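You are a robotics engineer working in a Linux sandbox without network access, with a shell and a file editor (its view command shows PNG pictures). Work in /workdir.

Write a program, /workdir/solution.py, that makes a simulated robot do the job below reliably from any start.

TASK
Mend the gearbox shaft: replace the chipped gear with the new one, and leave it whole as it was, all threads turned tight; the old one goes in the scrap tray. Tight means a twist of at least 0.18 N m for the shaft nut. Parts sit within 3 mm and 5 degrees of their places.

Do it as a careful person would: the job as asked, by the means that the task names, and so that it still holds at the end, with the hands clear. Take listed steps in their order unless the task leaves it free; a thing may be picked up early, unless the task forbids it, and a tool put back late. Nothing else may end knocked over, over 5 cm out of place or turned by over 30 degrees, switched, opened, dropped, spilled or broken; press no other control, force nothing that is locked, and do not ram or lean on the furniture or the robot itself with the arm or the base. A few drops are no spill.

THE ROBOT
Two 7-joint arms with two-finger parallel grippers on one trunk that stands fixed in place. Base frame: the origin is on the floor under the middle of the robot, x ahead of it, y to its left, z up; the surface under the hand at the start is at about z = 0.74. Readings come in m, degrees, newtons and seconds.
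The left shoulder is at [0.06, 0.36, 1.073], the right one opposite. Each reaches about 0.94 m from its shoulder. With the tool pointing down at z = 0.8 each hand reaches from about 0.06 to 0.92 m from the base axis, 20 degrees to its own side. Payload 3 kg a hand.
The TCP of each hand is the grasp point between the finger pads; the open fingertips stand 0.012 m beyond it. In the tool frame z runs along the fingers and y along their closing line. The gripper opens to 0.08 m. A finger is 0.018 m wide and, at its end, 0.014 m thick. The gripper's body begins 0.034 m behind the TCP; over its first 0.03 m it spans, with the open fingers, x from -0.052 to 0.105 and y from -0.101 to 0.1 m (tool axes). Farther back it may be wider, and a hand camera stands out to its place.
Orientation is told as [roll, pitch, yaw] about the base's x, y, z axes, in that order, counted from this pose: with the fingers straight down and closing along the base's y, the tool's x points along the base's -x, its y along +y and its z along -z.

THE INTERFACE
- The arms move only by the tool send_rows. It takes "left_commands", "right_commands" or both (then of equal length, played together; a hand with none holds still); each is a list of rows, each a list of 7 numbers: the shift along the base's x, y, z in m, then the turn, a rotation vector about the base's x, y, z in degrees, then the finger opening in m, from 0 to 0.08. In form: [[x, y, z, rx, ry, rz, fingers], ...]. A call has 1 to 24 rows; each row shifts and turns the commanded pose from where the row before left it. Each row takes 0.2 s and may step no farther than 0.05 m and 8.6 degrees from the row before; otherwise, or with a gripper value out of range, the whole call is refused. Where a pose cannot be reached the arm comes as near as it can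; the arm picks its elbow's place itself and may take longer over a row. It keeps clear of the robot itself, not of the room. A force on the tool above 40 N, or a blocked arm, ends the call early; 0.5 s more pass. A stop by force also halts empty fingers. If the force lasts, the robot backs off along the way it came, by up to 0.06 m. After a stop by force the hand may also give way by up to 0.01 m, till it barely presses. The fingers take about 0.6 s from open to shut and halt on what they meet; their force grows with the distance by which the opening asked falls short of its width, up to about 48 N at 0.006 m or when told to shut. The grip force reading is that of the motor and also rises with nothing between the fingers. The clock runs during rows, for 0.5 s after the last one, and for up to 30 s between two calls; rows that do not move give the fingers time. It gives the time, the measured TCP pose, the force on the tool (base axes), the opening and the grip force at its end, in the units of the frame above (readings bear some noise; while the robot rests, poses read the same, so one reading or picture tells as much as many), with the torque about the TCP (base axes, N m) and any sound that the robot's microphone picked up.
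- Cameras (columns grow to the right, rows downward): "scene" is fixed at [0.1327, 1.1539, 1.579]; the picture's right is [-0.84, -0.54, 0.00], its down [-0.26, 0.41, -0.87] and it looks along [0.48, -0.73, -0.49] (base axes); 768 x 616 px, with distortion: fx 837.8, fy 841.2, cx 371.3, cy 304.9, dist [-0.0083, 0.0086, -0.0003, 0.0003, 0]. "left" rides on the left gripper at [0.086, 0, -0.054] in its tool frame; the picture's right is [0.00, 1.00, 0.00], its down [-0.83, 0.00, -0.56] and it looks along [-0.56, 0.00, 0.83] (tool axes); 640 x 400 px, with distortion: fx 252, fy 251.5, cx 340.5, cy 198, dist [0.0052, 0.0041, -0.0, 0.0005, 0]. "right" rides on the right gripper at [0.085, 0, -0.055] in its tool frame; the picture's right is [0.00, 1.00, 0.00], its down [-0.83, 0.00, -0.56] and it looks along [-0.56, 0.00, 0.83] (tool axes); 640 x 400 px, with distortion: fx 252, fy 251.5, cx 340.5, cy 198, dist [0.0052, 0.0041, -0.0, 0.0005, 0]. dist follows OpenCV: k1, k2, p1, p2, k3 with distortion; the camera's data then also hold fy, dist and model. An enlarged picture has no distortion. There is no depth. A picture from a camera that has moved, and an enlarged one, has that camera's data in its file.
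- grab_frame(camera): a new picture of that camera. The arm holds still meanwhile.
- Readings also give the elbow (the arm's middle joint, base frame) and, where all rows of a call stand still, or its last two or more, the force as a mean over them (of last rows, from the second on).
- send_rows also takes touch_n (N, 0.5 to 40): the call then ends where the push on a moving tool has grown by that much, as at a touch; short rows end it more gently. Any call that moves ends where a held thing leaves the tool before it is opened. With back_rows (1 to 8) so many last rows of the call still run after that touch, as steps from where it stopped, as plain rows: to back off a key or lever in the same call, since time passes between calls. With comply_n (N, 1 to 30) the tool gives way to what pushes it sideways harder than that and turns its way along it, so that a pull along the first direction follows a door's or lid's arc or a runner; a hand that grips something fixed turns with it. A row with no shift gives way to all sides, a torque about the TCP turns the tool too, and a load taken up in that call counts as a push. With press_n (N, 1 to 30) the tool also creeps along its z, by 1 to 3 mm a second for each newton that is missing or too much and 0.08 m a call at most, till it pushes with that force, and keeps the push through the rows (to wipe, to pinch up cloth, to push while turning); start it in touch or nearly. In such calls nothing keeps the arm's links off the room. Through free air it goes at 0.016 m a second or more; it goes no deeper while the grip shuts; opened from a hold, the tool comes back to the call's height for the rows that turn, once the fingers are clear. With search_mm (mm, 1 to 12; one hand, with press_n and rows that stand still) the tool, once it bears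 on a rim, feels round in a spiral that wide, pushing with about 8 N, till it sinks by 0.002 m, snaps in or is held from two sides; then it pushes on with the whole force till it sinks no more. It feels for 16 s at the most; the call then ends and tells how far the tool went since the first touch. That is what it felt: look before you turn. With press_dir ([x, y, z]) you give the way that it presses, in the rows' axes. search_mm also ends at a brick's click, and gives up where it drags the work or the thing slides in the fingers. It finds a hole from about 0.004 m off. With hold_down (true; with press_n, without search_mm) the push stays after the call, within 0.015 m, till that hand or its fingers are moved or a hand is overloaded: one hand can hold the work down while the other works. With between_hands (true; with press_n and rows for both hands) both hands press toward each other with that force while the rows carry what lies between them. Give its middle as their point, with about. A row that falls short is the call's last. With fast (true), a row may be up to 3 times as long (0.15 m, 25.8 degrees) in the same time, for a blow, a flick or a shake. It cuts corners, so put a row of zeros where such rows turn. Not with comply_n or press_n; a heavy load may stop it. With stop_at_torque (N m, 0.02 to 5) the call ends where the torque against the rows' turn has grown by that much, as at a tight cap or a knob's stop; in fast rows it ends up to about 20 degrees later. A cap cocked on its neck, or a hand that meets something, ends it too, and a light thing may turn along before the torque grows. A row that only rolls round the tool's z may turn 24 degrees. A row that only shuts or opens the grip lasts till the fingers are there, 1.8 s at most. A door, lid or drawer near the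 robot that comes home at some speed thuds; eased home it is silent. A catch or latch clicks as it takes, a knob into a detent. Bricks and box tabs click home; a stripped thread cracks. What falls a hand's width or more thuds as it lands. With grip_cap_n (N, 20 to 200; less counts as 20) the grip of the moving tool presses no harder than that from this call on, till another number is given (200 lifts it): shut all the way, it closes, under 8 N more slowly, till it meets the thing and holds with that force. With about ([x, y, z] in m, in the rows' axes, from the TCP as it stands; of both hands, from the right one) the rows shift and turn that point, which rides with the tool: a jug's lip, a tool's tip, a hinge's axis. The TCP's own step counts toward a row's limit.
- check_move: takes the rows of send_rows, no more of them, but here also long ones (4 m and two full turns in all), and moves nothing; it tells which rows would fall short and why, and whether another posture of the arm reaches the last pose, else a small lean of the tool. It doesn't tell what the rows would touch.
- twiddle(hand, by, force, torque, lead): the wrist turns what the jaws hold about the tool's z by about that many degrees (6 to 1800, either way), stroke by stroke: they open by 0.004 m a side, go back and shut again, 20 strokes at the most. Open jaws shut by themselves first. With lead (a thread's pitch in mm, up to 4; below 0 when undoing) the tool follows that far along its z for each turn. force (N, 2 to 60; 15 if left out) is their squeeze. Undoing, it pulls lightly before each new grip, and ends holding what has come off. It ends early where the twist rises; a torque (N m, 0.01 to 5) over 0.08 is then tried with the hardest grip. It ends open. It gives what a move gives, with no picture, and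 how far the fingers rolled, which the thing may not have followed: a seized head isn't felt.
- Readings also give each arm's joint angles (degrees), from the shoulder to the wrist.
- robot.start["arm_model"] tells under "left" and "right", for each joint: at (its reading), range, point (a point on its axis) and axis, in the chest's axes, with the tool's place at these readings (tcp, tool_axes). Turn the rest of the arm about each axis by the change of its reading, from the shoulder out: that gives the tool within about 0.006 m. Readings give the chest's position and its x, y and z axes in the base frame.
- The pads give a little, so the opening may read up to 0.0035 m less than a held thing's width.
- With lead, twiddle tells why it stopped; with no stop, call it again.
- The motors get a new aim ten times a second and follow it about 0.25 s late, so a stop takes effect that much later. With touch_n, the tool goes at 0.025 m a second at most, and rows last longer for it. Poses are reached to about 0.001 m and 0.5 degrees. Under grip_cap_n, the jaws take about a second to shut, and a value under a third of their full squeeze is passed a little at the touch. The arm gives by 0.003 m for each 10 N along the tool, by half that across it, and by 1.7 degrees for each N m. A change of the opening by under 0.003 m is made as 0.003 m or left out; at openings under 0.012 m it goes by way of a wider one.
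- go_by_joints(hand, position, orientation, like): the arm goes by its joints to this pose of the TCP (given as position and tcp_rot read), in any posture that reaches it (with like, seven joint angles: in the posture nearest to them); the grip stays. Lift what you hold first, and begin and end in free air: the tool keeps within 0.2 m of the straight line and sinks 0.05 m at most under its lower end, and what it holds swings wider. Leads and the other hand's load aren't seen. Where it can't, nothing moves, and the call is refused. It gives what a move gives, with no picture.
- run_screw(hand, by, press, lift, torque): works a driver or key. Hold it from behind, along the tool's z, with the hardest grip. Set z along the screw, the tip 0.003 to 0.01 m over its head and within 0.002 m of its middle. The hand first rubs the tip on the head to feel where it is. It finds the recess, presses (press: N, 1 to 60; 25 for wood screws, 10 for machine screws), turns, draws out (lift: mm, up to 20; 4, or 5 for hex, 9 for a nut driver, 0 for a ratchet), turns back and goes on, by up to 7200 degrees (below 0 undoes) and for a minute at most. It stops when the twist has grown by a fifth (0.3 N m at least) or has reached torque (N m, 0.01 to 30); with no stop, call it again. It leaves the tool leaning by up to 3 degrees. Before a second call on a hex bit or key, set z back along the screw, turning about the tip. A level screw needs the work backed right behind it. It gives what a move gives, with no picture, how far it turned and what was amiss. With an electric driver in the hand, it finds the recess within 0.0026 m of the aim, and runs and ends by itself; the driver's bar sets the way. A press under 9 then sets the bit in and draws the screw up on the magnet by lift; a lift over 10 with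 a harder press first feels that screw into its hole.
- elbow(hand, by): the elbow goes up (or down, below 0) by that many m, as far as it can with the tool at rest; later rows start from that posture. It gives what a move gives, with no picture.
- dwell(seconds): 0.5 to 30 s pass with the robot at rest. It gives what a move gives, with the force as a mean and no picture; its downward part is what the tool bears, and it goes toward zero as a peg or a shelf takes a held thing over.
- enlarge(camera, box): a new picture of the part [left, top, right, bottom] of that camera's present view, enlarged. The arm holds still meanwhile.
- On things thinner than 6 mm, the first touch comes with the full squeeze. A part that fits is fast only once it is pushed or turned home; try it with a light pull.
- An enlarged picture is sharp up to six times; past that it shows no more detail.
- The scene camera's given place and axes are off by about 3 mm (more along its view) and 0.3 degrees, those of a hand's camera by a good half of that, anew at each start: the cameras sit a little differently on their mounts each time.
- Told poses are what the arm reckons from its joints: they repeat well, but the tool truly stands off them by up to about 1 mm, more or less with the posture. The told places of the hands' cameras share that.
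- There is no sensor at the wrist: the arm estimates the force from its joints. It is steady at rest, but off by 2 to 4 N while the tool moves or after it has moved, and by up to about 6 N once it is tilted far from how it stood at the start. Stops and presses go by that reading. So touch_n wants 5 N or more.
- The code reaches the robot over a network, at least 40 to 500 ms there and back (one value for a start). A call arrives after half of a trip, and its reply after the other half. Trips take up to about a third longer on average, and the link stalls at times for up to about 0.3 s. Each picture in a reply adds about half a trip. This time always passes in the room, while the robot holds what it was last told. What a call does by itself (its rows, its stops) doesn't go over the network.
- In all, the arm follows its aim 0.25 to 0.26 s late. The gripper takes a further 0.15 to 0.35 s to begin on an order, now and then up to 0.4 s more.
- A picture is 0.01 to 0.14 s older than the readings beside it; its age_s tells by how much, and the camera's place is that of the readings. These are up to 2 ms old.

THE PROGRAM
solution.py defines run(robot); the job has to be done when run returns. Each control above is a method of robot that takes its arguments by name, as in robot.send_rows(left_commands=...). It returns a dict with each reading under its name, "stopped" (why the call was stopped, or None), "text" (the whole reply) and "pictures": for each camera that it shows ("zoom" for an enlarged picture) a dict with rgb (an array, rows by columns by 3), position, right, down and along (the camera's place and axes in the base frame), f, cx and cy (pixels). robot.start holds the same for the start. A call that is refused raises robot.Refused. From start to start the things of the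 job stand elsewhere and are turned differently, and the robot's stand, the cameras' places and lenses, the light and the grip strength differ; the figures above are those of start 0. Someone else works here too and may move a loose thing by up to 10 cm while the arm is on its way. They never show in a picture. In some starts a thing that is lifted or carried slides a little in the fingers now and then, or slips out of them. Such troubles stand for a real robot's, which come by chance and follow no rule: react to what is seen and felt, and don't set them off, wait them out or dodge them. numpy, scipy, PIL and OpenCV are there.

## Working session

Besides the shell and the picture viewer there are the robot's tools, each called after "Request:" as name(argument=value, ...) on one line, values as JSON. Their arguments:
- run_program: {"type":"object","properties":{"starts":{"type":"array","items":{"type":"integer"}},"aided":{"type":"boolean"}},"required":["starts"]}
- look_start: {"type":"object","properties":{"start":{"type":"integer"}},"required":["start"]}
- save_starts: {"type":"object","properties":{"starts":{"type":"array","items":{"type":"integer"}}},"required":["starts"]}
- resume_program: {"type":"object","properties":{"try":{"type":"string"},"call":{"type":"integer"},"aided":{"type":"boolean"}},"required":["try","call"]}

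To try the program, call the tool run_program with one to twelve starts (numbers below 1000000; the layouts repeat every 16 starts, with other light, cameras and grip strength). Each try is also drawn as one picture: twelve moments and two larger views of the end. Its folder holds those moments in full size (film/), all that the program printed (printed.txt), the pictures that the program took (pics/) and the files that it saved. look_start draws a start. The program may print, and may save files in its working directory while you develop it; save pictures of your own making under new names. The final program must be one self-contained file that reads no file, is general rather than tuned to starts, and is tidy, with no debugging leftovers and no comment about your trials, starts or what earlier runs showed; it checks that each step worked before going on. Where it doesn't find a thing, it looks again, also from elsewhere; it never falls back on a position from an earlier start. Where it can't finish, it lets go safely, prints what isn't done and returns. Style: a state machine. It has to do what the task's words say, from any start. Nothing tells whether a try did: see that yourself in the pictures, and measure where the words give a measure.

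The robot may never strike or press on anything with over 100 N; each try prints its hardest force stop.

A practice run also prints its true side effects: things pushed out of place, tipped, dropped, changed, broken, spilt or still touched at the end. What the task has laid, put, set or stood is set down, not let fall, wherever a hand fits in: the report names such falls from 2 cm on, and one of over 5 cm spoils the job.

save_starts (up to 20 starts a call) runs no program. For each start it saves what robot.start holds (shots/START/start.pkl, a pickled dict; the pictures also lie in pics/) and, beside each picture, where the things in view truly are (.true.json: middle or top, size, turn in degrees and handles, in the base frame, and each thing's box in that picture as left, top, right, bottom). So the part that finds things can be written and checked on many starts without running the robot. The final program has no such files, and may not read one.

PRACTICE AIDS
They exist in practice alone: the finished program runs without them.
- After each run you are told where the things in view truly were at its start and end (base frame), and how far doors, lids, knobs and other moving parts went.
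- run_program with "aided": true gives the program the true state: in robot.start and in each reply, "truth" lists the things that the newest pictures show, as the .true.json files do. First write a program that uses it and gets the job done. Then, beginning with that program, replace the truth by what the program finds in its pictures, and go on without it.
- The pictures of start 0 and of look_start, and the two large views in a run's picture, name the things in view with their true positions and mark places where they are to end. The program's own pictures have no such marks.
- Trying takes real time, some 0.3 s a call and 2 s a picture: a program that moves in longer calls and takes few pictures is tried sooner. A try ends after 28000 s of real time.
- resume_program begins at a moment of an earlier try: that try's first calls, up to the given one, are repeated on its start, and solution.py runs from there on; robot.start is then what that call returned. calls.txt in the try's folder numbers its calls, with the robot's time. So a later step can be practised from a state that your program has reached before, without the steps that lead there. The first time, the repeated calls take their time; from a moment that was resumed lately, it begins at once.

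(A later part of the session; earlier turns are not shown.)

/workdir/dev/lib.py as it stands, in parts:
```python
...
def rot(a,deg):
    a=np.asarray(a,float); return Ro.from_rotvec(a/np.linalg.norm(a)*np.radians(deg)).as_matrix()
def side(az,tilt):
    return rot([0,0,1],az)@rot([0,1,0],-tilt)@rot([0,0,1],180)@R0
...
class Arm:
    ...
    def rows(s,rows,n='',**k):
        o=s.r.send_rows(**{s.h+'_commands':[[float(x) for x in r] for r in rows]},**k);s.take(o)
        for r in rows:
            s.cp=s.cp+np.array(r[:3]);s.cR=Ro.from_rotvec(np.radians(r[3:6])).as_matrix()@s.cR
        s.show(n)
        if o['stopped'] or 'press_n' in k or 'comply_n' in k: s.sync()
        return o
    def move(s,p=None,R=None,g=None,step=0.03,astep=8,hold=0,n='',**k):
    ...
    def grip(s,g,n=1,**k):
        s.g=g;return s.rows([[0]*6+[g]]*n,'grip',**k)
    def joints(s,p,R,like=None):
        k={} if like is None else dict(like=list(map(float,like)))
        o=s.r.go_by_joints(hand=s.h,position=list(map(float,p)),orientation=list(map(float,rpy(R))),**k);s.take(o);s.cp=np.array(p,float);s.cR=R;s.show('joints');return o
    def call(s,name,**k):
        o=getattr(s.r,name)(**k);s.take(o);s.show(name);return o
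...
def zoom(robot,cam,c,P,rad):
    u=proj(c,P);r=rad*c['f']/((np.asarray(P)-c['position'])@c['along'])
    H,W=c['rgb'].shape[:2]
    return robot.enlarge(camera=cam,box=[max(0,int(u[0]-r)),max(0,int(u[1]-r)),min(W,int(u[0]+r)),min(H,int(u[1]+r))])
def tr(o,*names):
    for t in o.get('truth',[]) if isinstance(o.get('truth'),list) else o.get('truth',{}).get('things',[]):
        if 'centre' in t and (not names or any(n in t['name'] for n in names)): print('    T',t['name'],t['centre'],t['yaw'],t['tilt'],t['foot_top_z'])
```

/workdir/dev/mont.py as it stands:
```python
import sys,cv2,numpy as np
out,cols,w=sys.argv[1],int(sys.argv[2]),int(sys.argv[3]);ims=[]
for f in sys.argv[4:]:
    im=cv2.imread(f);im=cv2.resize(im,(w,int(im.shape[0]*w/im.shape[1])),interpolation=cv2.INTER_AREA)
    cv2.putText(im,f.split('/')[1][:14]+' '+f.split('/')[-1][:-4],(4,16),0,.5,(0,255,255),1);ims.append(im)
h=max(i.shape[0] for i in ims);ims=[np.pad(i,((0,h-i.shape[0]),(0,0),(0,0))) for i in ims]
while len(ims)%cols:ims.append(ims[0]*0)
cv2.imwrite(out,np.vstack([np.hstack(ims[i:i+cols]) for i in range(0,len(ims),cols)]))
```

View /workdir/v/a.png

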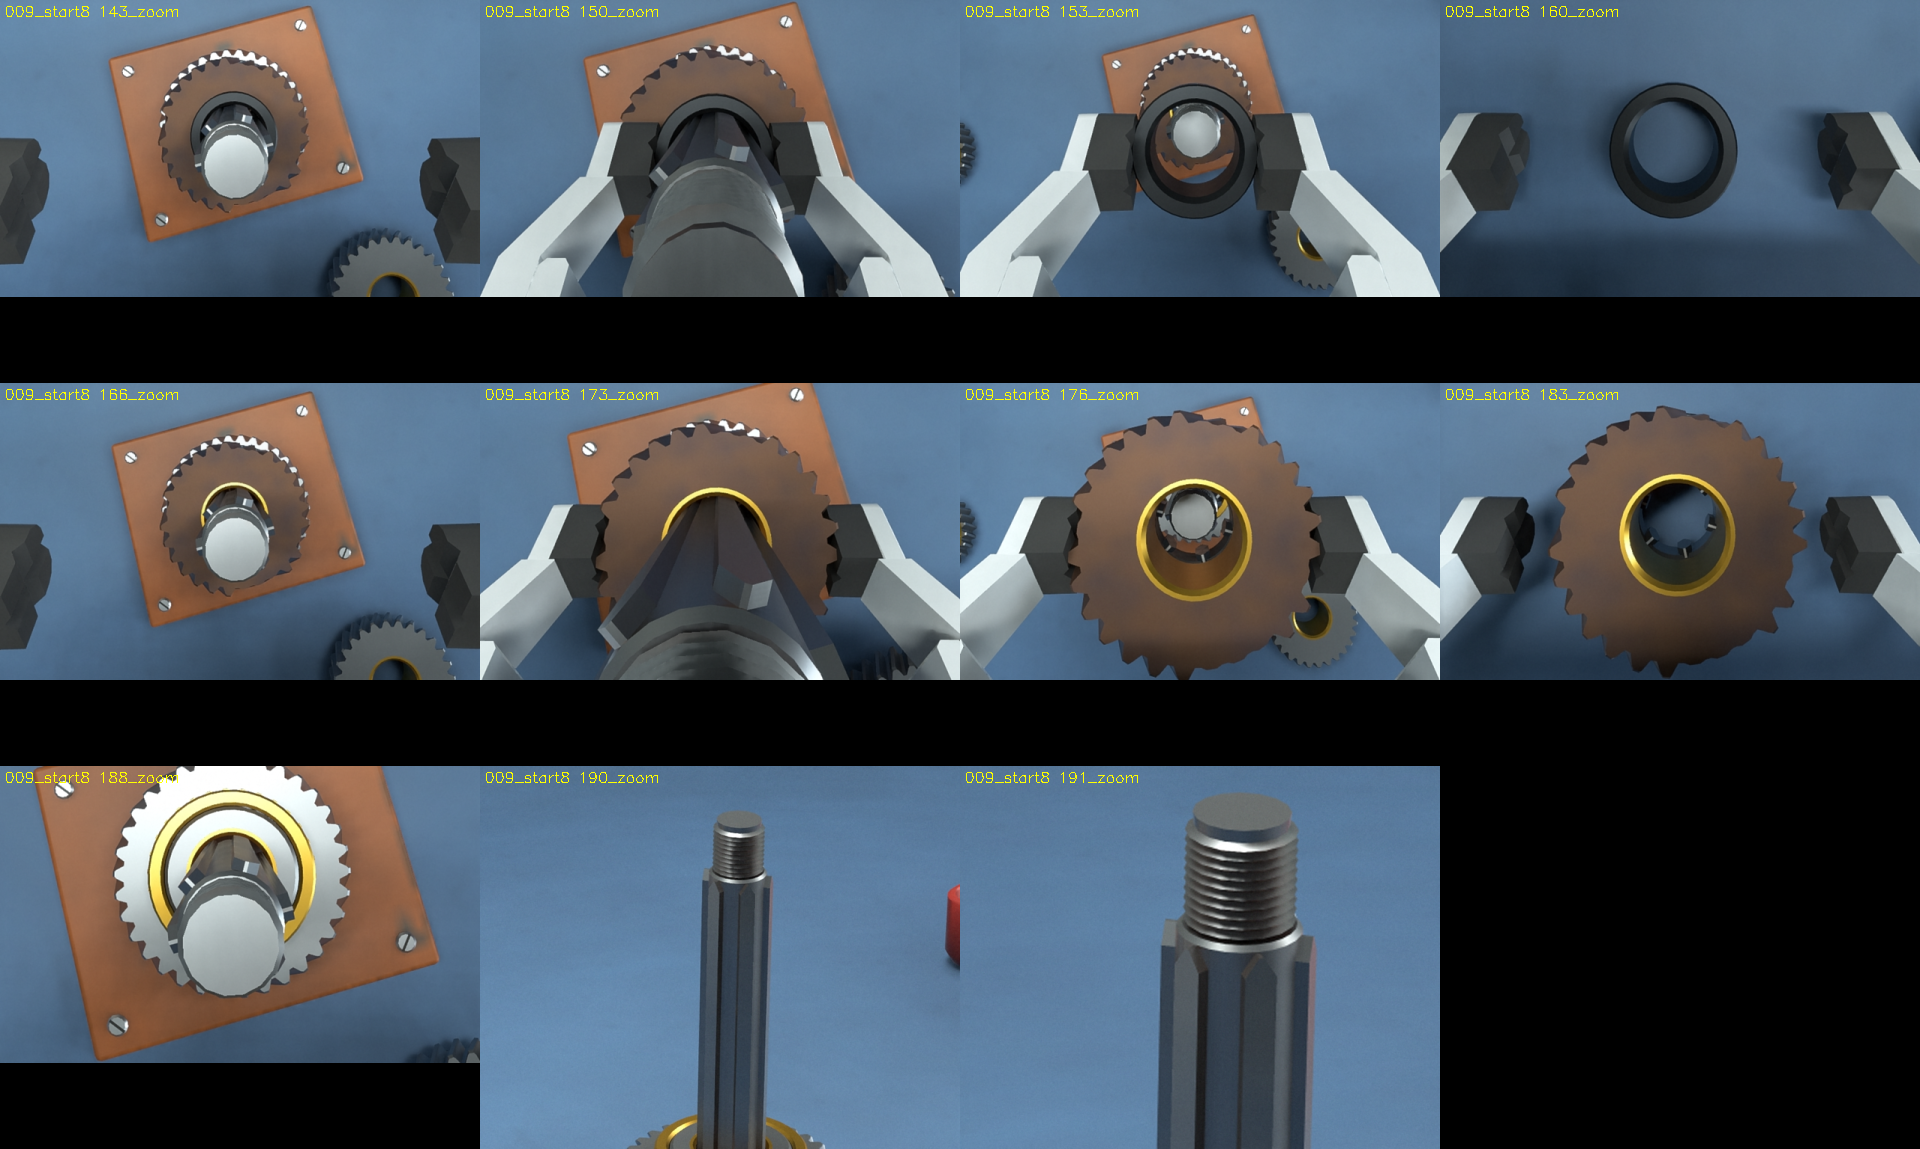

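```bash
cd /workdir; cat > dev/e4.py <<'E'
def run(robot):
    sc=robot.grab_frame(camera='scene')['pictures']['scene']
    a=Arm(robot,'left')
    S=np.array([.77,.17,0]);SH=np.array([.06,.36,0])
    t=time.time()
    def hz(P,r=.04):
        o=robot.grab_frame(camera='left');return zoom(robot,'left',o['pictures']['left'],P,r)
    def pose(P,z,e=0.004,T=45,da=0):
        d=(P-SH)[:2];az=np.degrees(np.arctan2(d[1],d[0]))+da;d=rot(Z,az)[:,0]
        return P-e*d+Z*z,side(az,T)
    parts=[('spacer',.8405,.824,[.78,.54]),('chipped',.8225,.801,[.69,-.02])]
    for n,zg,zf,pk in parts:
        pk=np.r_[pk,0]
        a.move(*pose(S,.95),g=.08,n='over '+n)
        a.joints(*pose(S,.94),[15,33,0,112,0,-10,-180])
        o=a.move(*pose(S,zg),step=.005,touch_n=8,n='down')
        a.grip(0)
        o=a.move(*pose(S,zg+.915-zf),step=.005,touch_n=25,n='up')
        tr(hz(a.p),n)
        a.move(*pose(pk,.95));a.move(*pose(pk,.75+zg-zf));a.move(*pose(pk,.735+zg-zf),step=.002,touch_n=6,n='set')
        a.grip(.08)
        a.move(*pose(pk,.95))
    parts=[('new',.8225,.801,[.667,.117],41,0),('spacer',.8405,.824,[.781,.54],45,0),('small',.849,.838,[.781,.36],45,0),('hub',.871,.857,[.86,.37],40,0),('bearing',.891,.872,[.80,.449],40,0)]
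    for n,zg,zf,pk,T,da in parts:
        pk=np.r_[pk,0];k=dict(T=T,da=da)
        a.move(*pose(pk,.95,**k),g=.08,n='over '+n)
        a.joints(*pose(pk,.94,**k),[-np.degrees(np.arctan2(pk[1]-.36,pk[0]-.06)),33,0,112,0,-10,-180])
        a.move(*pose(pk,.80,**k));tr(hz(pk+Z*.76),n)
        a.move(*pose(pk,.74+zg-zf,**k),step=.005,touch_n=8);a.grip(0)
        a.move(*pose(pk,.95,**k))
        a.joints(*pose(S,.95,**k),[15,33,0,112,0,-10,-180])
        a.move(*pose(S,zg+.91-zf,**k));tr(hz(a.p),n)
        o=a.move(*pose(S,zg-.005,**k),step=.003,touch_n=8,n='insert')
        tr(zoom(robot,'scene',sc,S+Z*.85,.08),n)
        if a.p[2]>zg+.003:
            a.rows([[0]*7]*10,'search',press_n=15,search_mm=4,press_dir=[0,0,-1])
            tr(zoom(robot,'scene',sc,S+Z*.85,.08),n)
        a.grip(.08)
        a.move(*pose(S,.925,**k),step=.01);tr(hz(S+Z*.87),n);a.move(*pose(S,.95,**k))
        print(time.time()-t)
    a.move([.62,.3,.95],side(0,0),g=.05);a.move([.62,.3,.79]);hz([.62,.3,.75]);a.move([.62,.3,.7545],step=.005);a.grip(0);a.move([.62,.3,.95])
    a.joints(S+Z*.95,side(240,0),[15,40,0,77,0,60,75])
    a.move(S+Z*.925);tr(hz(a.p),'nut')
    a.move(S+Z*.905,step=.002,touch_n=6);tr(hz(a.p),'nut')
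    a.call('dwell',seconds=.5)
E
cat dev/lib.py dev/e4.py > solution.py
```

```text
(no output)
```

Request:
resume_program(try="008_start8", call=110, aided=true)

```text
start 8: the program ran to its end; ended at 398 s after 141 calls; force stops 0; side effects: gb nut is still touched; picture: runs/010_start8/film.png
truly, at the start (base frame, m): large gear middle [0.77, 0.17, 0.778], turned -90.0 degrees; brass synchro ring middle [0.77, 0.17, 0.785], turned -90.0 degrees; synchro hub middle [0.77, 0.17, 0.795], turned -90.0 degrees; brass synchro ring middle [0.77, 0.17, 0.805], turned -90.0 degrees; new gear middle [0.667, 0.117, 0.751], turned -2.0 degrees; black spacer middle [0.77, 0.17, 0.831], turned -90.0 degrees; small gear middle [0.77, 0.17, 0.849], turned -90.0 degrees; brass synchro ring middle [0.77, 0.17, 0.856], turned -90.0 degrees; synchro hub middle [0.77, 0.17, 0.866], turned -90.0 degrees; ball bearing middle [0.77, 0.17, 0.88], turned -90.0 degrees; shaft nut middle [0.77, 0.17, 0.895], turned -90.0 degrees; chipped gear middle [0.77, 0.17, 0.813], turned -90.0 degrees; scrap tray top [0.82, -0.13, 0.744], turned -90.0 degrees; scrap tray middle [0.82, -0.13, 0.755], turned -90.0 degrees
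truly, at the end (base frame, m): large gear middle [0.77, 0.17, 0.778], turned -90.0 degrees; brass synchro ring middle [0.77, 0.17, 0.785], turned -90.0 degrees; synchro hub middle [0.77, 0.17, 0.795], turned -90.0 degrees; brass synchro ring middle [0.77, 0.17, 0.805], turned -90.0 degrees; new gear middle [0.77, 0.17, 0.813], turned 1.0 degrees; black spacer middle [0.77, 0.17, 0.831], turned -90.0 degrees; small gear middle [0.77, 0.17, 0.849], turned -90.0 degrees; brass synchro ring middle [0.769, 0.17, 0.856], turned -90.0 degrees; synchro hub middle [0.77, 0.17, 0.866], turned -91.0 degrees; ball bearing middle [0.77, 0.17, 0.889], turned -90.0 degrees; shaft nut middle [0.769, 0.168, 0.91], turned 30.0 degrees; chipped gear middle [0.69, -0.02, 0.751], turned -106.0 degrees; scrap tray top [0.82, -0.13, 0.744], turned -90.0 degrees; scrap tray middle [0.82, -0.13, 0.755], turned -90.0 degrees; leaflet middle [1.07, 0.407, 0.873], turned -92.0 degrees
.17, 0.889] -90.0 1 [0.881, 0.897]
[372.6] grip p[0.7657 0.1713 0.9003] e[0. 0. 0.] re[0. 0. 0.] f[0.6 2.  2.1] t[-0.07  0.17 -0.21] o0.08 g0.1 q[  14.   36.   -0.  111.   -9.   -9. -172.] ['stops so far: 1']
[373.9]  p[0.7659 0.1712 0.9253] e[-0.2  0.2  0.3] re[ 0.1 -0.  -0.1] f[ 1.5  0.8 -0.3] t[-0.02 -0.09 -0.19] o0.08 g0.1 q[  13.   33.    0.  112.  -10.   -5. -172.] ['stops so far: 1']
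    T ball bearing [0.77, 0.17, 0.889] -90.0 1 [0.881, 0.897]
[375.2]  p[0.766  0.1712 0.949 ] e[-0.1  0.2 -1. ] re[ 0.1  0.1 -0.1] f[-0.1  1.2  1.4] t[ 0.08  0.06 -0.07] o0.08 g0.2 q[  12.   30.    2.  112.  -10.   -2. -172.] ['stops so far: 1']
209.71021842956543
[377.4]  p[0.6193 0.2997 0.9501] e[-0.7 -0.3  0.1] re[-0.1 -0.1 -0.1] f[0.1 1.4 2. ] t[-0.15  0.18 -0.17] o0.0499 g0.0 q[   0.   11.    6.  123.   -2.   46. -173.] ['stops so far: 1']
[379.3]  p[0.6198 0.3002 0.7899] e[-0.2  0.2 -0.1] re[-0.   0.  -0.1] f[-0.4  0.1  1.6] t[-0.06  0.1  -0.17] o0.0499 g0.1 q[   3.   30.    2.  123.   -3.   26. -172.] ['stops so far: 1']
[382.0]  p[0.6195 0.2999 0.7543] e[-0.5 -0.1 -0.2] re[-0.   0.  -0.1] f[0.6 2.3 1.4] t[-0.09  0.01 -0.07] o0.0499 g0.0 q[   3.   35.    2.  122.   -4.   23. -172.] ['stops so far: 1']
[383.8] grip p[0.6195 0.2999 0.7543] e[-0.5 -0.1 -0.2] re[-0.   0.  -0.1] f[0.7 2.5 1.4] t[-0.08  0.   -0.07] o0.0294 g34.9 q[   3.   35.    2.  122.   -4.   23. -172.] ['stops so far: 1']
[385.8]  p[0.6187 0.2998 0.9502] e[-1.3 -0.2  0.2] re[ 0.   0.1 -0.1] f[ 0.1  1.1 -0.3] t[-0.02 -0.08 -0.06] o0.0294 g35.4 q[   2.   11.    4.  123.   -1.   46. -173.] ['stops so far: 1']
[392.5] joints p[0.7701 0.1696 0.9504] e[ 0.1 -0.4  0.4] re[-0.2  0.  -0.2] f[-0.5  2.9 -0.2] t[-0.22 -0.09 -0.17] o0.0294 g35.4 q[16. 40. -1. 77.  1. 63. 74.] ['stops so far: 1']
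[393.5]  p[0.7701 0.1696 0.9252] e[ 0.1 -0.4  0.2] re[-0.2  0.1 -0.2] f[-0.9  1.   1. ] t[-0.08 -0.17 -0.07] o0.0294 g35.5 q[16. 42. -1. 78.  1. 60. 74.] ['stops so far: 1']
    T shaft nut [0.769, 0.168, 0.917] 30.0 0 [0.911, 0.924]
[396.2]  p[0.7706 0.1697 0.9181] e[ 0.6 -0.3 13.1] re[-0.2  0.1 -0.2] f[-0.5  1.9  0.7] t[-0.17 -0.16 -0.02] o0.0294 g35.2 q[16. 43. -1. 78.  1. 60. 74.] ['stops so far: 1', 'stopped in row 8 (left hand): the force on the tool changed by as much as was asked; the c']
    T shaft nut [0.769, 0.168, 0.91] 30.0 0 [0.903, 0.917]
[397.8] dwell p[0.7706 0.1697 0.9181] e[0. 0. 0.] re[0. 0. 0.] f[-0.7  2.   0.3] t[-0.16 -0.16 -0.03] o0.0294 g34.4 q[16. 43. -1. 78.  1. 60. 74.] ['stops so far: 1']
```

```bash
cd /workdir; grep -E "joints|insert|search|  T " runs/010_start8/printed.txt | sed "s/'stops so far: 1'//" | cut -c1-330 ; f=($(ls runs/010_start8/pics/*zoom.png)); python3 dev/mont.py v/a.png 4 480 ${f[@]:2:4} ${f[@]: -11}
```

```text
[180.3] joints p[0.7668 0.171  0.9402] e[ 0.7 -0.   0.2] re[ 0.2 -0.1  0.1] f[ 1.4 -0.1  1.2] t[ 0.05  0.12 -0.1 ] o0.0798 g0.1 q[  16.   32.   -3.  113.  -12.  -11. -168.] []
    T black spacer [0.77, 0.17, 0.922] -90.0 0 [0.915, 0.929]
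[207.7] joints p[0.7665 0.1718 0.9402] e[0.4 0.8 0.2] re[ 0.3  0.  -0. ] f[1.3 0.1 0.9] t[0.12 0.12 0.05] o0.08 g0.0 q[  16.   32.   -2.  113.   -9.  -11. -171.] []
    T chipped gear [0.769, 0.17, 0.927] -90.0 0 [0.916, 0.939]
[233.3] joints p[0.6637 0.1183 0.94  ] e[ 0.4 -0.2  0. ] re[-0.   0.1 -0. ] f[ 0.  -1.2  3.2] t[0.19 0.11 0.06] o0.08 g0.0 q[  26.   22.  -10.  128.  -30.  -12. -151.] []
    T new gear [0.667, 0.117, 0.751] -2.0 0 [0.74, 0.762]
[243.1] joints p[0.7662 0.1707 0.9501] e[ 0.1 -0.3  0.1] re[-0.1  0.1 -0. ] f[-0.5  1.8  0.5] t[ 0.02  0.13 -0.19] o0.0584 g35.2 q[  14.   30.    1.  112.   -5.   -4. -176.] []
    T new gear [0.771, 0.17, 0.921] 5.0 0 [0.91, 0.932]
[249.9] insert p[0.7668 0.171  0.8591] e[ 0.7 -0.  -0.4] re[-0.1  0.1 -0. ] f[-0.5  0.6 -2.4] t[ 0.13  0.1  -0.03] o0.0577 g32.8 q[  15.   42.   -1.  109.   -6.  -12. -174.] []
[253.6] insert p[0.7664 0.1709 0.8233] e[ 0.3 -0.1  5.8] re[-0.  -0.1 -0. ] f[ 2.9 -0.1 -1.5] t[ 0.06  0.34 -0.01] o0.0575 g32.5 q[  16.   47.   -2.  107.   -7.  -15. -173.] [, 'stopped in row 14 (left hand): the force on the tool changed by as much as was asked; the ']
    T new gear [0.77, 0.17, 0.813] 1.0 0 [0.801, 0.824]
    T new gear [0.77, 0.17, 0.813] 1.0 0 [0.801, 0.824]
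[263.8] joints p[0.7767 0.5389 0.9401] e[-0.4 -0.1  0.1] re[-0.1  0.1 -0.3] f[ 0.3 -1.4  2.7] t[0.17 0.3  0.04] o0.0796 g0.1 q[ -15.   33.    0.  112.   -2.  -10. -179.] []
    T black spacer [0.781, 0.54, 0.747] -61.0 0 [0.74, 0.754]
[274.6] joints p[0.7663 0.1716 0.9505] e[0.2 0.6 0.5] re[-0.   0.1  0.1] f[ 0.4 -1.3  0.6] t[ 0.18  0.04 -0.06] o0.0301 g35.1 q[  15.   31.   -0.  114.   -1.  -10. -179.] []
    T black spacer [0.77, 0.17, 0.916] -90.0 0 [0.909, 0.923]
[282.2] insert p[0.7667 0.1706 0.8571] e[ 0.6 -0.4  1.1] re[-0.   0.1  0.1] f[0.2 2.2 0.3] t[-0.03  0.09 -0.12] o0.0301 g35.0 q[  16.   43.   -2.  110.   -3.  -18. -176.] []
[284.2] insert p[0.7666 0.1707 0.8411] e[ 0.5 -0.3  5.6] re[-0.1 -0.2  0.1] f[ 0.2 -1.6  6.3] t[0.2  0.16 0.18] o0.0301 g35.5 q[  16.   46.   -2.  109.   -3.  -20. -176.] []
    T black spacer [0.77, 0.17, 0.831] -90.0 0 [0.824, 0.838]
    T black spacer [0.77, 0.17, 0.831] -90.0 0 [0.824, 0.838]
[293.3] joints p[0.7773 0.3603 0.9404] e[0.3 0.3 0.4] re[-0.   0.  -0.1] f[2.5 1.1 2.1] t[ 0.13  0.35 -0.14] o0.08 g0.1 q[   1.   31.   -3.  116.  -12.  -12. -168.] []
    T small gear [0.781, 0.36, 0.751] -75.0 0 [0.74, 0.762]
[303.7] joints p[0.7666 0.1721 0.9501] e[0.5 1.1 0.1] re[-0.1  0.2 -0.1] f[ 0.2  2.3 -0.5] t[-0.03  0.16 -0.18] o0.0506 g35.3 q[  14.   31.    2.  114.    4.  -10. -184.] []
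    T small gear [0.77, 0.17, 0.917] -90.0 0 [0.905, 0.928]
[310.8] insert p[0.7667 0.1713 0.8537] e[0.6 0.3 3.8] re[-0.   0.1  0. ] f[ 0.5  0.7 -1.3] t[ 0.15  0.14 -0.09] o0.0506 g35.7 q[  14.   44.    1.  110.    1.  -18. -181.] [, 'stopped in row 24 (left hand): the force on the tool changed by as much as was asked; the ']
    T small gear [0.77, 0.17, 0.849] -89.0 0 [0.838, 0.86]
[316.1] search p[0.7664 0.1711 0.8537] e[-0.3 -0.2  0. ] re[-0.1 -0.4 -0.7] f[ 1.2 -0.9  2. ] t[ 0.27  0.21 -0.02] o0.0506 g35.2 q[  14.   44.    1.  110.   -1.  -19. -180.] ['the left tool went since the first touch: [-0.0005, 0.0001, 0.0]', , 'stopped in row 10 (left hand): it sank and bears again, or is held from two sides; t
    T small gear [0.77, 0.17, 0.849] -90.0 0 [0.838, 0.86]
    T small gear [0.77, 0.17, 0.849] -90.0 0 [0.838, 0.86]
[324.5] joints p[0.8567 0.37   0.9406] e[0.7 0.  0.6] re[ 0.1 -0.3  0.2] f[ 2.1 -0.2  0.7] t[ 0.07  0.23 -0.08] o0.0798 g0.1 q[  -2.   41.    1.   95.   -5.    4. -176.] []
    T synchro hub [0.77, 0.17, 0.795] -90.0 0 [0.786, 0.804]
    T synchro hub [0.86, 0.37, 0.749] -75.0 0 [0.74, 0.758]
[334.6] joints p[0.7671 0.1718 0.9506] e[1.  0.8 0.6] re[-0.2 -0.1  0.1] f[ 1.3  1.2 -0.9] t[-0.01  0.15 -0.09] o0.0582 g35.3 q[  14.   30.    1.  112.   -4.   -2. -177.] []
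    T synchro hub [0.77, 0.17, 0.795] -90.0 0 [0.786, 0.804]
    T synchro hub [0.77, 0.17, 0.917] -91.0 0 [0.908, 0.926]
[340.6] insert p[0.7664 0.1711 0.8732] e[0.3 0.1 7.2] re[-0.2 -0.2  0.1] f[-0.7  0.9  1.2] t[ 0.08  0.05 -0.08] o0.0582 g35.1 q[  15.   40.   -1.  110.   -6.  -10. -174.] [, 'stopped in row 20 (left hand): the force on the tool changed by as much as was asked; the ']
    T synchro hub [0.77, 0.17, 0.795] -90.0 0 [0.786, 0.804]
    T synchro hub [0.77, 0.17, 0.866] -91.0 0 [0.857, 0.875]
    T synchro hub [0.77, 0.17, 0.795] -90.0 0 [0.786, 0.804]
    T synchro hub [0.77, 0.17, 0.866] -91.0 0 [0.857, 0.875]
[349.0] joints p[0.7959 0.448  0.9401] e[-0.1 -0.5  0.1] re[-0.1  0.2 -0.2] f[ 0.8 -0.8  1.9] t[ 0.14  0.18 -0.08] o0.08 g0.1 q[  -9.   33.    1.  109.   -6.   -2. -175.] []
    T ball bearing [0.8, 0.449, 0.747] -68.0 0 [0.74, 0.755]
[359.9] joints p[0.7663 0.1726 0.9502] e[0.2 1.6 0.2] re[-0.1  0.  -0. ] f[ 1.5 -0.4  0.3] t[0.1  0.15 0.11] o0.0451 g34.7 q[  13.   30.    1.  112.   -6.   -2. -175.] []
    T ball bearing [0.77, 0.17, 0.918] -90.0 0 [0.91, 0.925]
[365.0] insert p[0.7666 0.171  0.9017] e[ 0.5 -0.  15.7] re[-0.1  0.1 -0. ] f[1.1 2.6 1. ] t[-0.13  0.37 -0.25] o0.0451 g35.5 q[  14.   36.   -0.  111.   -8.   -7. -173.] [, 'stopped in row 12 (left hand): the force on the tool changed by as much as was asked; the ']
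    T ball bearing [0.77, 0.17, 0.89] -90.0 0 [0.883, 0.898]
[371.2] search p[0.7657 0.1713 0.9003] e[-0.9  0.3 -1.4] re[-0.2 -1.2 -0.6] f[1.4 1.8 1.3] t[-0.03  0.12 -0.17] o0.0451 g34.9 q[  14.   36.   -0.  111.   -9.   -9. -172.] ['the left tool went since the first touch: [-0.001, 0.0003, -0.0013]', , 'stopped in row 10 (left hand): it sank and bears again, or is held from two sides; t
    T ball bearing [0.77, 0.17, 0.889] -90.0 1 [0.881, 0.897]
    T ball bearing [0.77, 0.17, 0.889] -90.0 1 [0.881, 0.897]
[392.5] joints p[0.7701 0.1696 0.9504] e[ 0.1 -0.4  0.4] re[-0.2  0.  -0.2] f[-0.5  2.9 -0.2] t[-0.22 -0.09 -0.17] o0.0294 g35.4 q[16. 40. -1. 77.  1. 63. 74.] []
    T shaft nut [0.769, 0.168, 0.917] 30.0 0 [0.911, 0.924]
    T shaft nut [0.769, 0.168, 0.91] 30.0 0 [0.903, 0.917]
```

View /workdir/v/a.png

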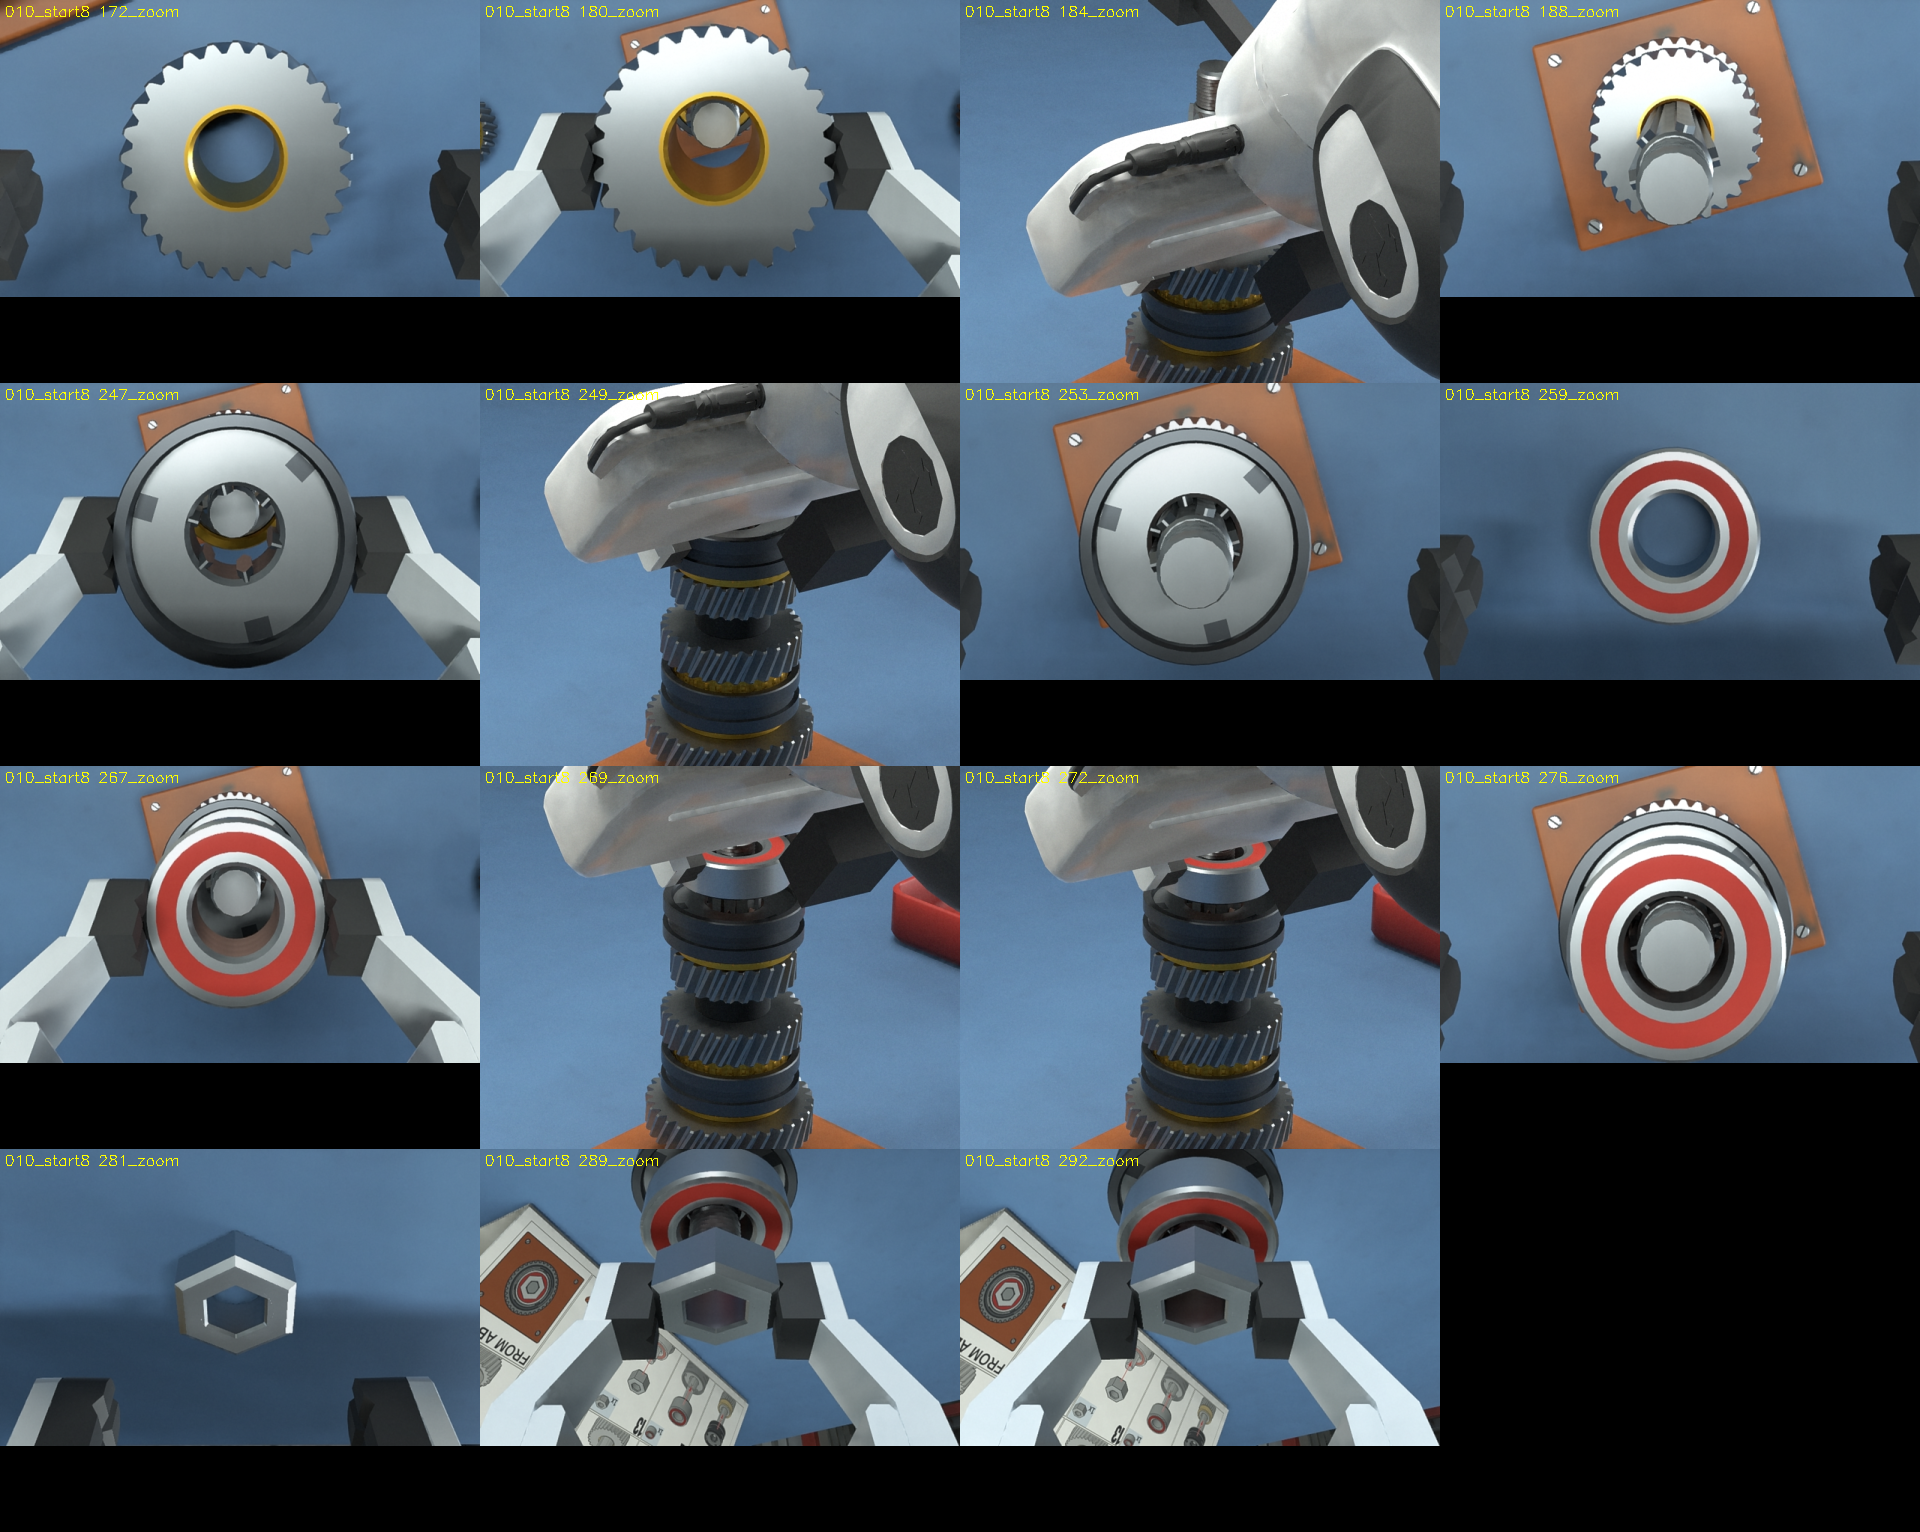

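```bash
cd /workdir; sed "s/'stops so far: 1'//" runs/010_start8/printed.txt | awk '/\[29[0-9]\.|\[30[0-9]\.|\[32[4-9]\.|\[33[0-9]\./' | cut -c1-200; grep -nE " 3(6[0-9]|7[0-3])\.[0-9] s" runs/010_start8/calls.txt
```

```text
[290.1]  p[0.7664 0.1713 0.9507] e[0.3 0.3 0.7] re[-0.1  0.   0.1] f[1.2 0.9 1.8] t[-0.09  0.2  -0.08] o0.08 g0.1 q[  15.   31.   -1.  114.   -7.  -10. -173.] []
[292.3] over small p[0.7772 0.3604 0.9509] e[0.2 0.4 0.9] re[-0.   0.  -0.1] f[0.6 0.4 2. ] t[ 0.24  0.2  -0.04] o0.08 g0.1 q[   0.   29.   -3.  117.  -12.  -11. -169.] []
[293.3] joints p[0.7773 0.3603 0.9404] e[0.3 0.3 0.4] re[-0.   0.  -0.1] f[2.5 1.1 2.1] t[ 0.13  0.35 -0.14] o0.08 g0.1 q[   1.   31.   -3.  116.  -12.  -12. -168.] []
[295.0]  p[0.7778 0.3601 0.8008] e[0.8 0.1 0.8] re[-0.  -0.1 -0.1] f[ 0.4 -0.6  1.7] t[ 0.26  0.29 -0.03] o0.08 g0.0 q[   5.   50.   -8.  109.  -11.  -24. -166.] []
[298.4]  p[0.7774 0.3598 0.756 ] e[ 0.4 -0.2  5. ] re[-0.   0.  -0.1] f[-0.6 -1.1  2.7] t[ 0.22  0.26 -0.06] o0.08 g0.1 q[   5.   57.   -7.  105.   -9.  -27. -168.] [, 'stopped in row 10 (left hand): 
[300.4] grip p[0.7774 0.3598 0.756 ] e[0. 0. 0.] re[0. 0. 0.] f[-0.7 -1.1  2.8] t[ 0.2   0.21 -0.1 ] o0.0506 g35.3 q[   5.   57.   -7.  105.   -9.  -27. -168.] []
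[302.4]  p[0.7763 0.3595 0.9488] e[-0.7 -0.5 -1.2] re[ 0.   0.1 -0.1] f[ 0.7  0.2 -2.9] t[ 0.07  0.13 -0.11] o0.0506 g35.0 q[   1.   30.   -4.  116.  -18.  -11. -163.] []
[303.7] joints p[0.7666 0.1721 0.9501] e[0.5 1.1 0.1] re[-0.1  0.2 -0.1] f[ 0.2  2.3 -0.5] t[-0.03  0.16 -0.18] o0.0506 g35.3 q[  14.   31.    2.  114.    4.  -10. -184.] []
[304.6]  p[0.7664 0.1705 0.9212] e[ 0.3 -0.5  0.2] re[-0.1  0.1  0. ] f[ 1.9  1.3 -2.1] t[ 0.05  0.17 -0.1 ] o0.0506 g35.5 q[  14.   35.    1.  113.    3.  -13. -183.] []
[324.5] joints p[0.8567 0.37   0.9406] e[0.7 0.  0.6] re[ 0.1 -0.3  0.2] f[ 2.1 -0.2  0.7] t[ 0.07  0.23 -0.08] o0.0798 g0.1 q[  -2.   41.    1.   95.   -5.    4. -176.] []
[326.3]  p[0.8555 0.3703 0.7998] e[-0.5  0.3 -0.2] re[ 0.1 -0.1  0.1] f[ 1.7 -0.1  1.4] t[ 0.14  0.13 -0.03] o0.0798 g0.1 q[  -1.   58.   -0.   88.   -8.   -6. -172.] []
[329.4]  p[0.8563 0.3697 0.7562] e[ 0.3 -0.3  2.2] re[ 0.  -0.2  0.1] f[ 1.7 -0.5  6. ] t[0.01 0.37 0.  ] o0.0796 g0.0 q[  -1.   64.   -1.   83.   -9.   -8. -171.] []
[331.2] grip p[0.856  0.3699 0.7562] e[-0.  -0.1  2.2] re[ 0.  -0.1  0.1] f[ 0.4 -1.   6.4] t[0.25 0.23 0.01] o0.0582 g35.1 q[  -1.   64.   -1.   84.   -9.   -8. -171.] []
[333.2]  p[0.8558 0.37   0.9499] e[-0.2  0.  -0.1] re[-0.   0.1  0.2] f[ 1.   0.8 -1.4] t[ 0.02  0.16 -0.21] o0.0582 g35.1 q[  -3.   40.    2.   95.   -7.    6. -174.] []
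[334.6] joints p[0.7671 0.1718 0.9506] e[1.  0.8 0.6] re[-0.2 -0.1  0.1] f[ 1.3  1.2 -0.9] t[-0.01  0.15 -0.09] o0.0582 g35.3 q[  14.   30.    1.  112.   -4.   -2. -177.] []
[335.4]  p[0.7659 0.1707 0.9246] e[-0.2 -0.3  0.6] re[-0.3 -0.1 -0. ] f[ 1.4  1.5 -0.3] t[-0.06  0.27 -0.15] o0.0582 g35.2 q[  14.   33.    0.  112.   -4.   -5. -176.] []
225:225 361.5 s send_rows
226:226 361.7 s grab_frame
227:227 361.9 s enlarge
228:228 365.0 s send_rows
229:229 365.2 s enlarge
230:230 371.2 s send_rows
231:231 371.3 s enlarge
232:232 372.6 s send_rows
233:233 373.9 s send_rows
```

```bash
cd /workdir; cat > dev/e5.py <<'E'
def run(robot):
    sc=robot.grab_frame(camera='scene')['pictures']['scene']
    a=Arm(robot,'left')
    S=np.array([.77,.17,0]);SH=np.array([.06,.36,0])
    def hz(P,r=.04):
        o=robot.grab_frame(camera='left');return zoom(robot,'left',o['pictures']['left'],P,r)
    for i in range(11):
        a.move(a.cp-Z*.0015,hold=2,n='push')
        if a.f[2]>30:break
    tr(zoom(robot,'scene',sc,S+Z*.85,.08),'bear')
    for i in range(11):
        a.move(a.cp+Z*.0015,hold=2,n='pull')
    tr(zoom(robot,'scene',sc,S+Z*.85,.08),'bear')
    a.move(a.cp-Z*.022,step=.002,touch_n=28,n='push')
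    tr(zoom(robot,'scene',sc,S+Z*.85,.08),'bear')
    a.grip(.08);a.move(a.cp+Z*.06)
    a.move([.62,.3,.95],side(0,0),g=.05);a.move([.62,.3,.79]);a.move([.621,.3,.7545],step=.005);a.grip(0);a.move([.62,.3,.95])
    a.joints(S+Z*.95,side(240,0),[15,40,0,77,0,60,75])
    a.move(S+Z*.925);o=hz(a.p);tr(o,'nut')
    c=[t for t in o['truth'] if 'nut' in t['name']][0]['centre']
    a.move(a.cp+np.r_[(S-c)[:2],0])
    a.move(np.r_[a.cp[:2],.905],step=.002,touch_n=6);tr(hz(a.p),'nut')
    a.move(a.cp-Z*.0015,hold=2,n='press')
    for i in range(14):
        o=a.rows([[0,0,-.001/12,0,0,-20,0]]*12,'do',stop_at_torque=.35)
        if i<3 or i>8 or o['stopped']:tr(zoom(robot,'scene',sc,S+Z*.9,.06),'nut')
        if o['stopped']:print(o['text']);break
        a.rows([[0]*6+[.046]]+[[0,0,0,0,0,20,.046]]*12,'back')
        a.grip(0)
    a.call('dwell',seconds=.5)
E
cat dev/lib.py dev/e5.py > solution.py
```

```text
(no output)
```

Request:
resume_program(try="010_start8", call=228, aided=true)

```text
start 8: the program ran to its end; ended at 504 s after 73 calls; force stops 0; side effects: gb nut is still touched; picture: runs/011_start8/film.png
truly, at the start (base frame, m): large gear middle [0.77, 0.17, 0.778], turned -90.0 degrees; brass synchro ring middle [0.77, 0.17, 0.785], turned -90.0 degrees; synchro hub middle [0.77, 0.17, 0.795], turned -90.0 degrees; brass synchro ring middle [0.77, 0.17, 0.805], turned -90.0 degrees; new gear middle [0.667, 0.117, 0.751], turned -2.0 degrees; black spacer middle [0.77, 0.17, 0.831], turned -90.0 degrees; small gear middle [0.77, 0.17, 0.849], turned -90.0 degrees; brass synchro ring middle [0.77, 0.17, 0.856], turned -90.0 degrees; synchro hub middle [0.77, 0.17, 0.866], turned -90.0 degrees; ball bearing middle [0.77,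 0.17, 0.88], turned -90.0 degrees; shaft nut middle [0.77, 0.17, 0.895], turned -90.0 degrees; chipped gear middle [0.77, 0.17, 0.813], turned -90.0 degrees; scrap tray top [0.82, -0.13, 0.744], turned -90.0 degrees; scrap tray middle [0.82, -0.13, 0.755], turned -90.0 degrees
truly, at the end (base frame, m): large gear middle [0.77, 0.17, 0.778], turned -90.0 degrees; brass synchro ring middle [0.77, 0.17, 0.785], turned -90.0 degrees; synchro hub middle [0.77, 0.17, 0.795], turned -90.0 degrees; brass synchro ring middle [0.77, 0.17, 0.805], turned -90.0 degrees; new gear middle [0.77, 0.17, 0.813], turned 1.0 degrees; black spacer middle [0.77, 0.17, 0.831], turned -90.0 degrees; small gear middle [0.77, 0.17, 0.849], turned -90.0 degrees; brass synchro ring middle [0.769, 0.17, 0.856], turned -90.0 degrees; synchro hub middle [0.77, 0.17, 0.866], turned -91.0 degrees; ball bearing middle [0.77, 0.17, 0.881], turned -102.0 degrees; shaft nut middle [0.77, 0.17, 0.895], turned 41.0 degrees; chipped gear middle [0.69, -0.02, 0.751], turned -106.0 degrees; scrap tray top [0.82, -0.13, 0.744], turned -90.0 degrees; scrap tray middle [0.82, -0.13, 0.755], turned -90.0 degrees; leaflet middle [1.07, 0.407, 0.873], turned -92.0 degrees
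 do p[0.7693 0.1705 0.9036] e[-1.5 -0.1 -1.6] re[-0.1  0.  -0.2] f[-5.6  0.5  1.5] t[ 0.02  0.29 -0.12] o0.0297 g34.6 q[ -10.   50.   36.   78.  -30.   62. -150.] ['stops so far: 1']
[487.5] back p[0.771  0.1716 0.9044] e[ 0.2  1.  -0.8] re[ 0.1 -0.2  0.8] f[-1.3  0.7  2.2] t[ 0.01 -0.11 -0.2 ] o0.0455 g0.1 q[19. 44. -6. 78.  5. 58. 73.] ['stops so far: 1']
[489.3] grip p[0.7709 0.1707 0.904 ] e[ 0.1  0.1 -1.2] re[ 0.1 -0.2  0.1] f[0.5 0.4 2.1] t[ 0.    0.1  -0.18] o0.0294 g35.0 q[19. 44. -6. 78.  5. 58. 72.] ['stops so far: 1']
[492.7] do p[0.7695 0.1703 0.9029] e[-1.3 -0.3 -1.3] re[0.1 0.1 0. ] f[-6.4  1.8  0.2] t[-0.05 -0.01 -0.07] o0.0294 g35.0 q[ -10.   50.   36.   77.  -31.   62. -150.] ['stops so far: 1']
[496.8] back p[0.7714 0.1712 0.9031] e[ 0.6  0.6 -1.1] re[ 0.3 -0.3  0.5] f[-2.5 -0.3  2. ] t[ 0.05 -0.18 -0.13] o0.0455 g0.2 q[19. 44. -6. 78.  5. 58. 73.] ['stops so far: 1']
[498.5] grip p[0.7712 0.171  0.9029] e[ 0.4  0.4 -1.3] re[ 0.3 -0.2  0.2] f[-2.8 -0.2  1.9] t[ 0.05 -0.21 -0.15] o0.0294 g34.7 q[19. 44. -6. 78.  5. 58. 73.] ['stops so far: 1']
[502.3] do p[0.7691 0.1701 0.9017] e[-1.7 -0.5 -1.5] re[-0.1  0.2 12.2] f[-0.3 -0.3  2.1] t[-0.07  0.07 -0.29] o0.0294 g34.9 q[  -9.   49.   34.   78.  -29.   62. -139.] ['stops so far: 1', 'stopped in row 12 (left hand): the torque grew by the amount asked; the commanded pose is ']
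    T shaft nut [0.77, 0.17, 0.895] 41.0 0 [0.889, 0.902]
clock: 502.3
left_position: [0.7691, 0.1701, 0.9017]
left_tcp_rot: [0.1, 0.0, -168.0]
left_ft_force: [-0.3, -0.3, 2.1]
left_wrist_torque: [-0.07, 0.07, -0.29]
left_opening: 0.0294
left_grasp_force: 34.9
left_joint angles: [-9.3, 49.3, 34.2, 77.7, -28.9, 61.7, -138.8]
left_elbow: [0.348, 0.3602, 1.2268]
right_position: [0.6048, -0.1056, 1.0966]
right_tcp_rot: [0.0, 0.0, 0.0]
right_ft_force: [-0.1, 3.1, 0.0]
right_wrist_torque: [-0.32, -0.13, 0.03]
right_opening: 0.08
right_grasp_force: 0.1
right_joint angles: [20.1, 8.3, 5.2, 104.2, -0.8, 67.6, 25.6]
right_elbow: [0.176, -0.3089, 1.3741]
left joints allow a turn about the tool's z of: [80.0, -280.0]
chest position: [-0.0001, 0.0002, 1.0731]
chest axes: [[1.0, 0.0, 0.0], [0.0, 1.0, -0.0002], [0.0, 0.0002, 1.0]]
stops so far: 1
stopped in row 12 (left hand): the torque grew by the amount asked; the commanded pose is now the measured one
[503.7] dwell p[0.7691 0.17   0.9017] e[ 0.  -0.1  0. ] re[0. 0. 0.] f[0.7 0.  1.4] t[-0.08  0.06 -0.36] o0.0294 g34.5 q[  -9.   49.   34.   78.  -29.   62. -139.] ['stops so far: 1']
```

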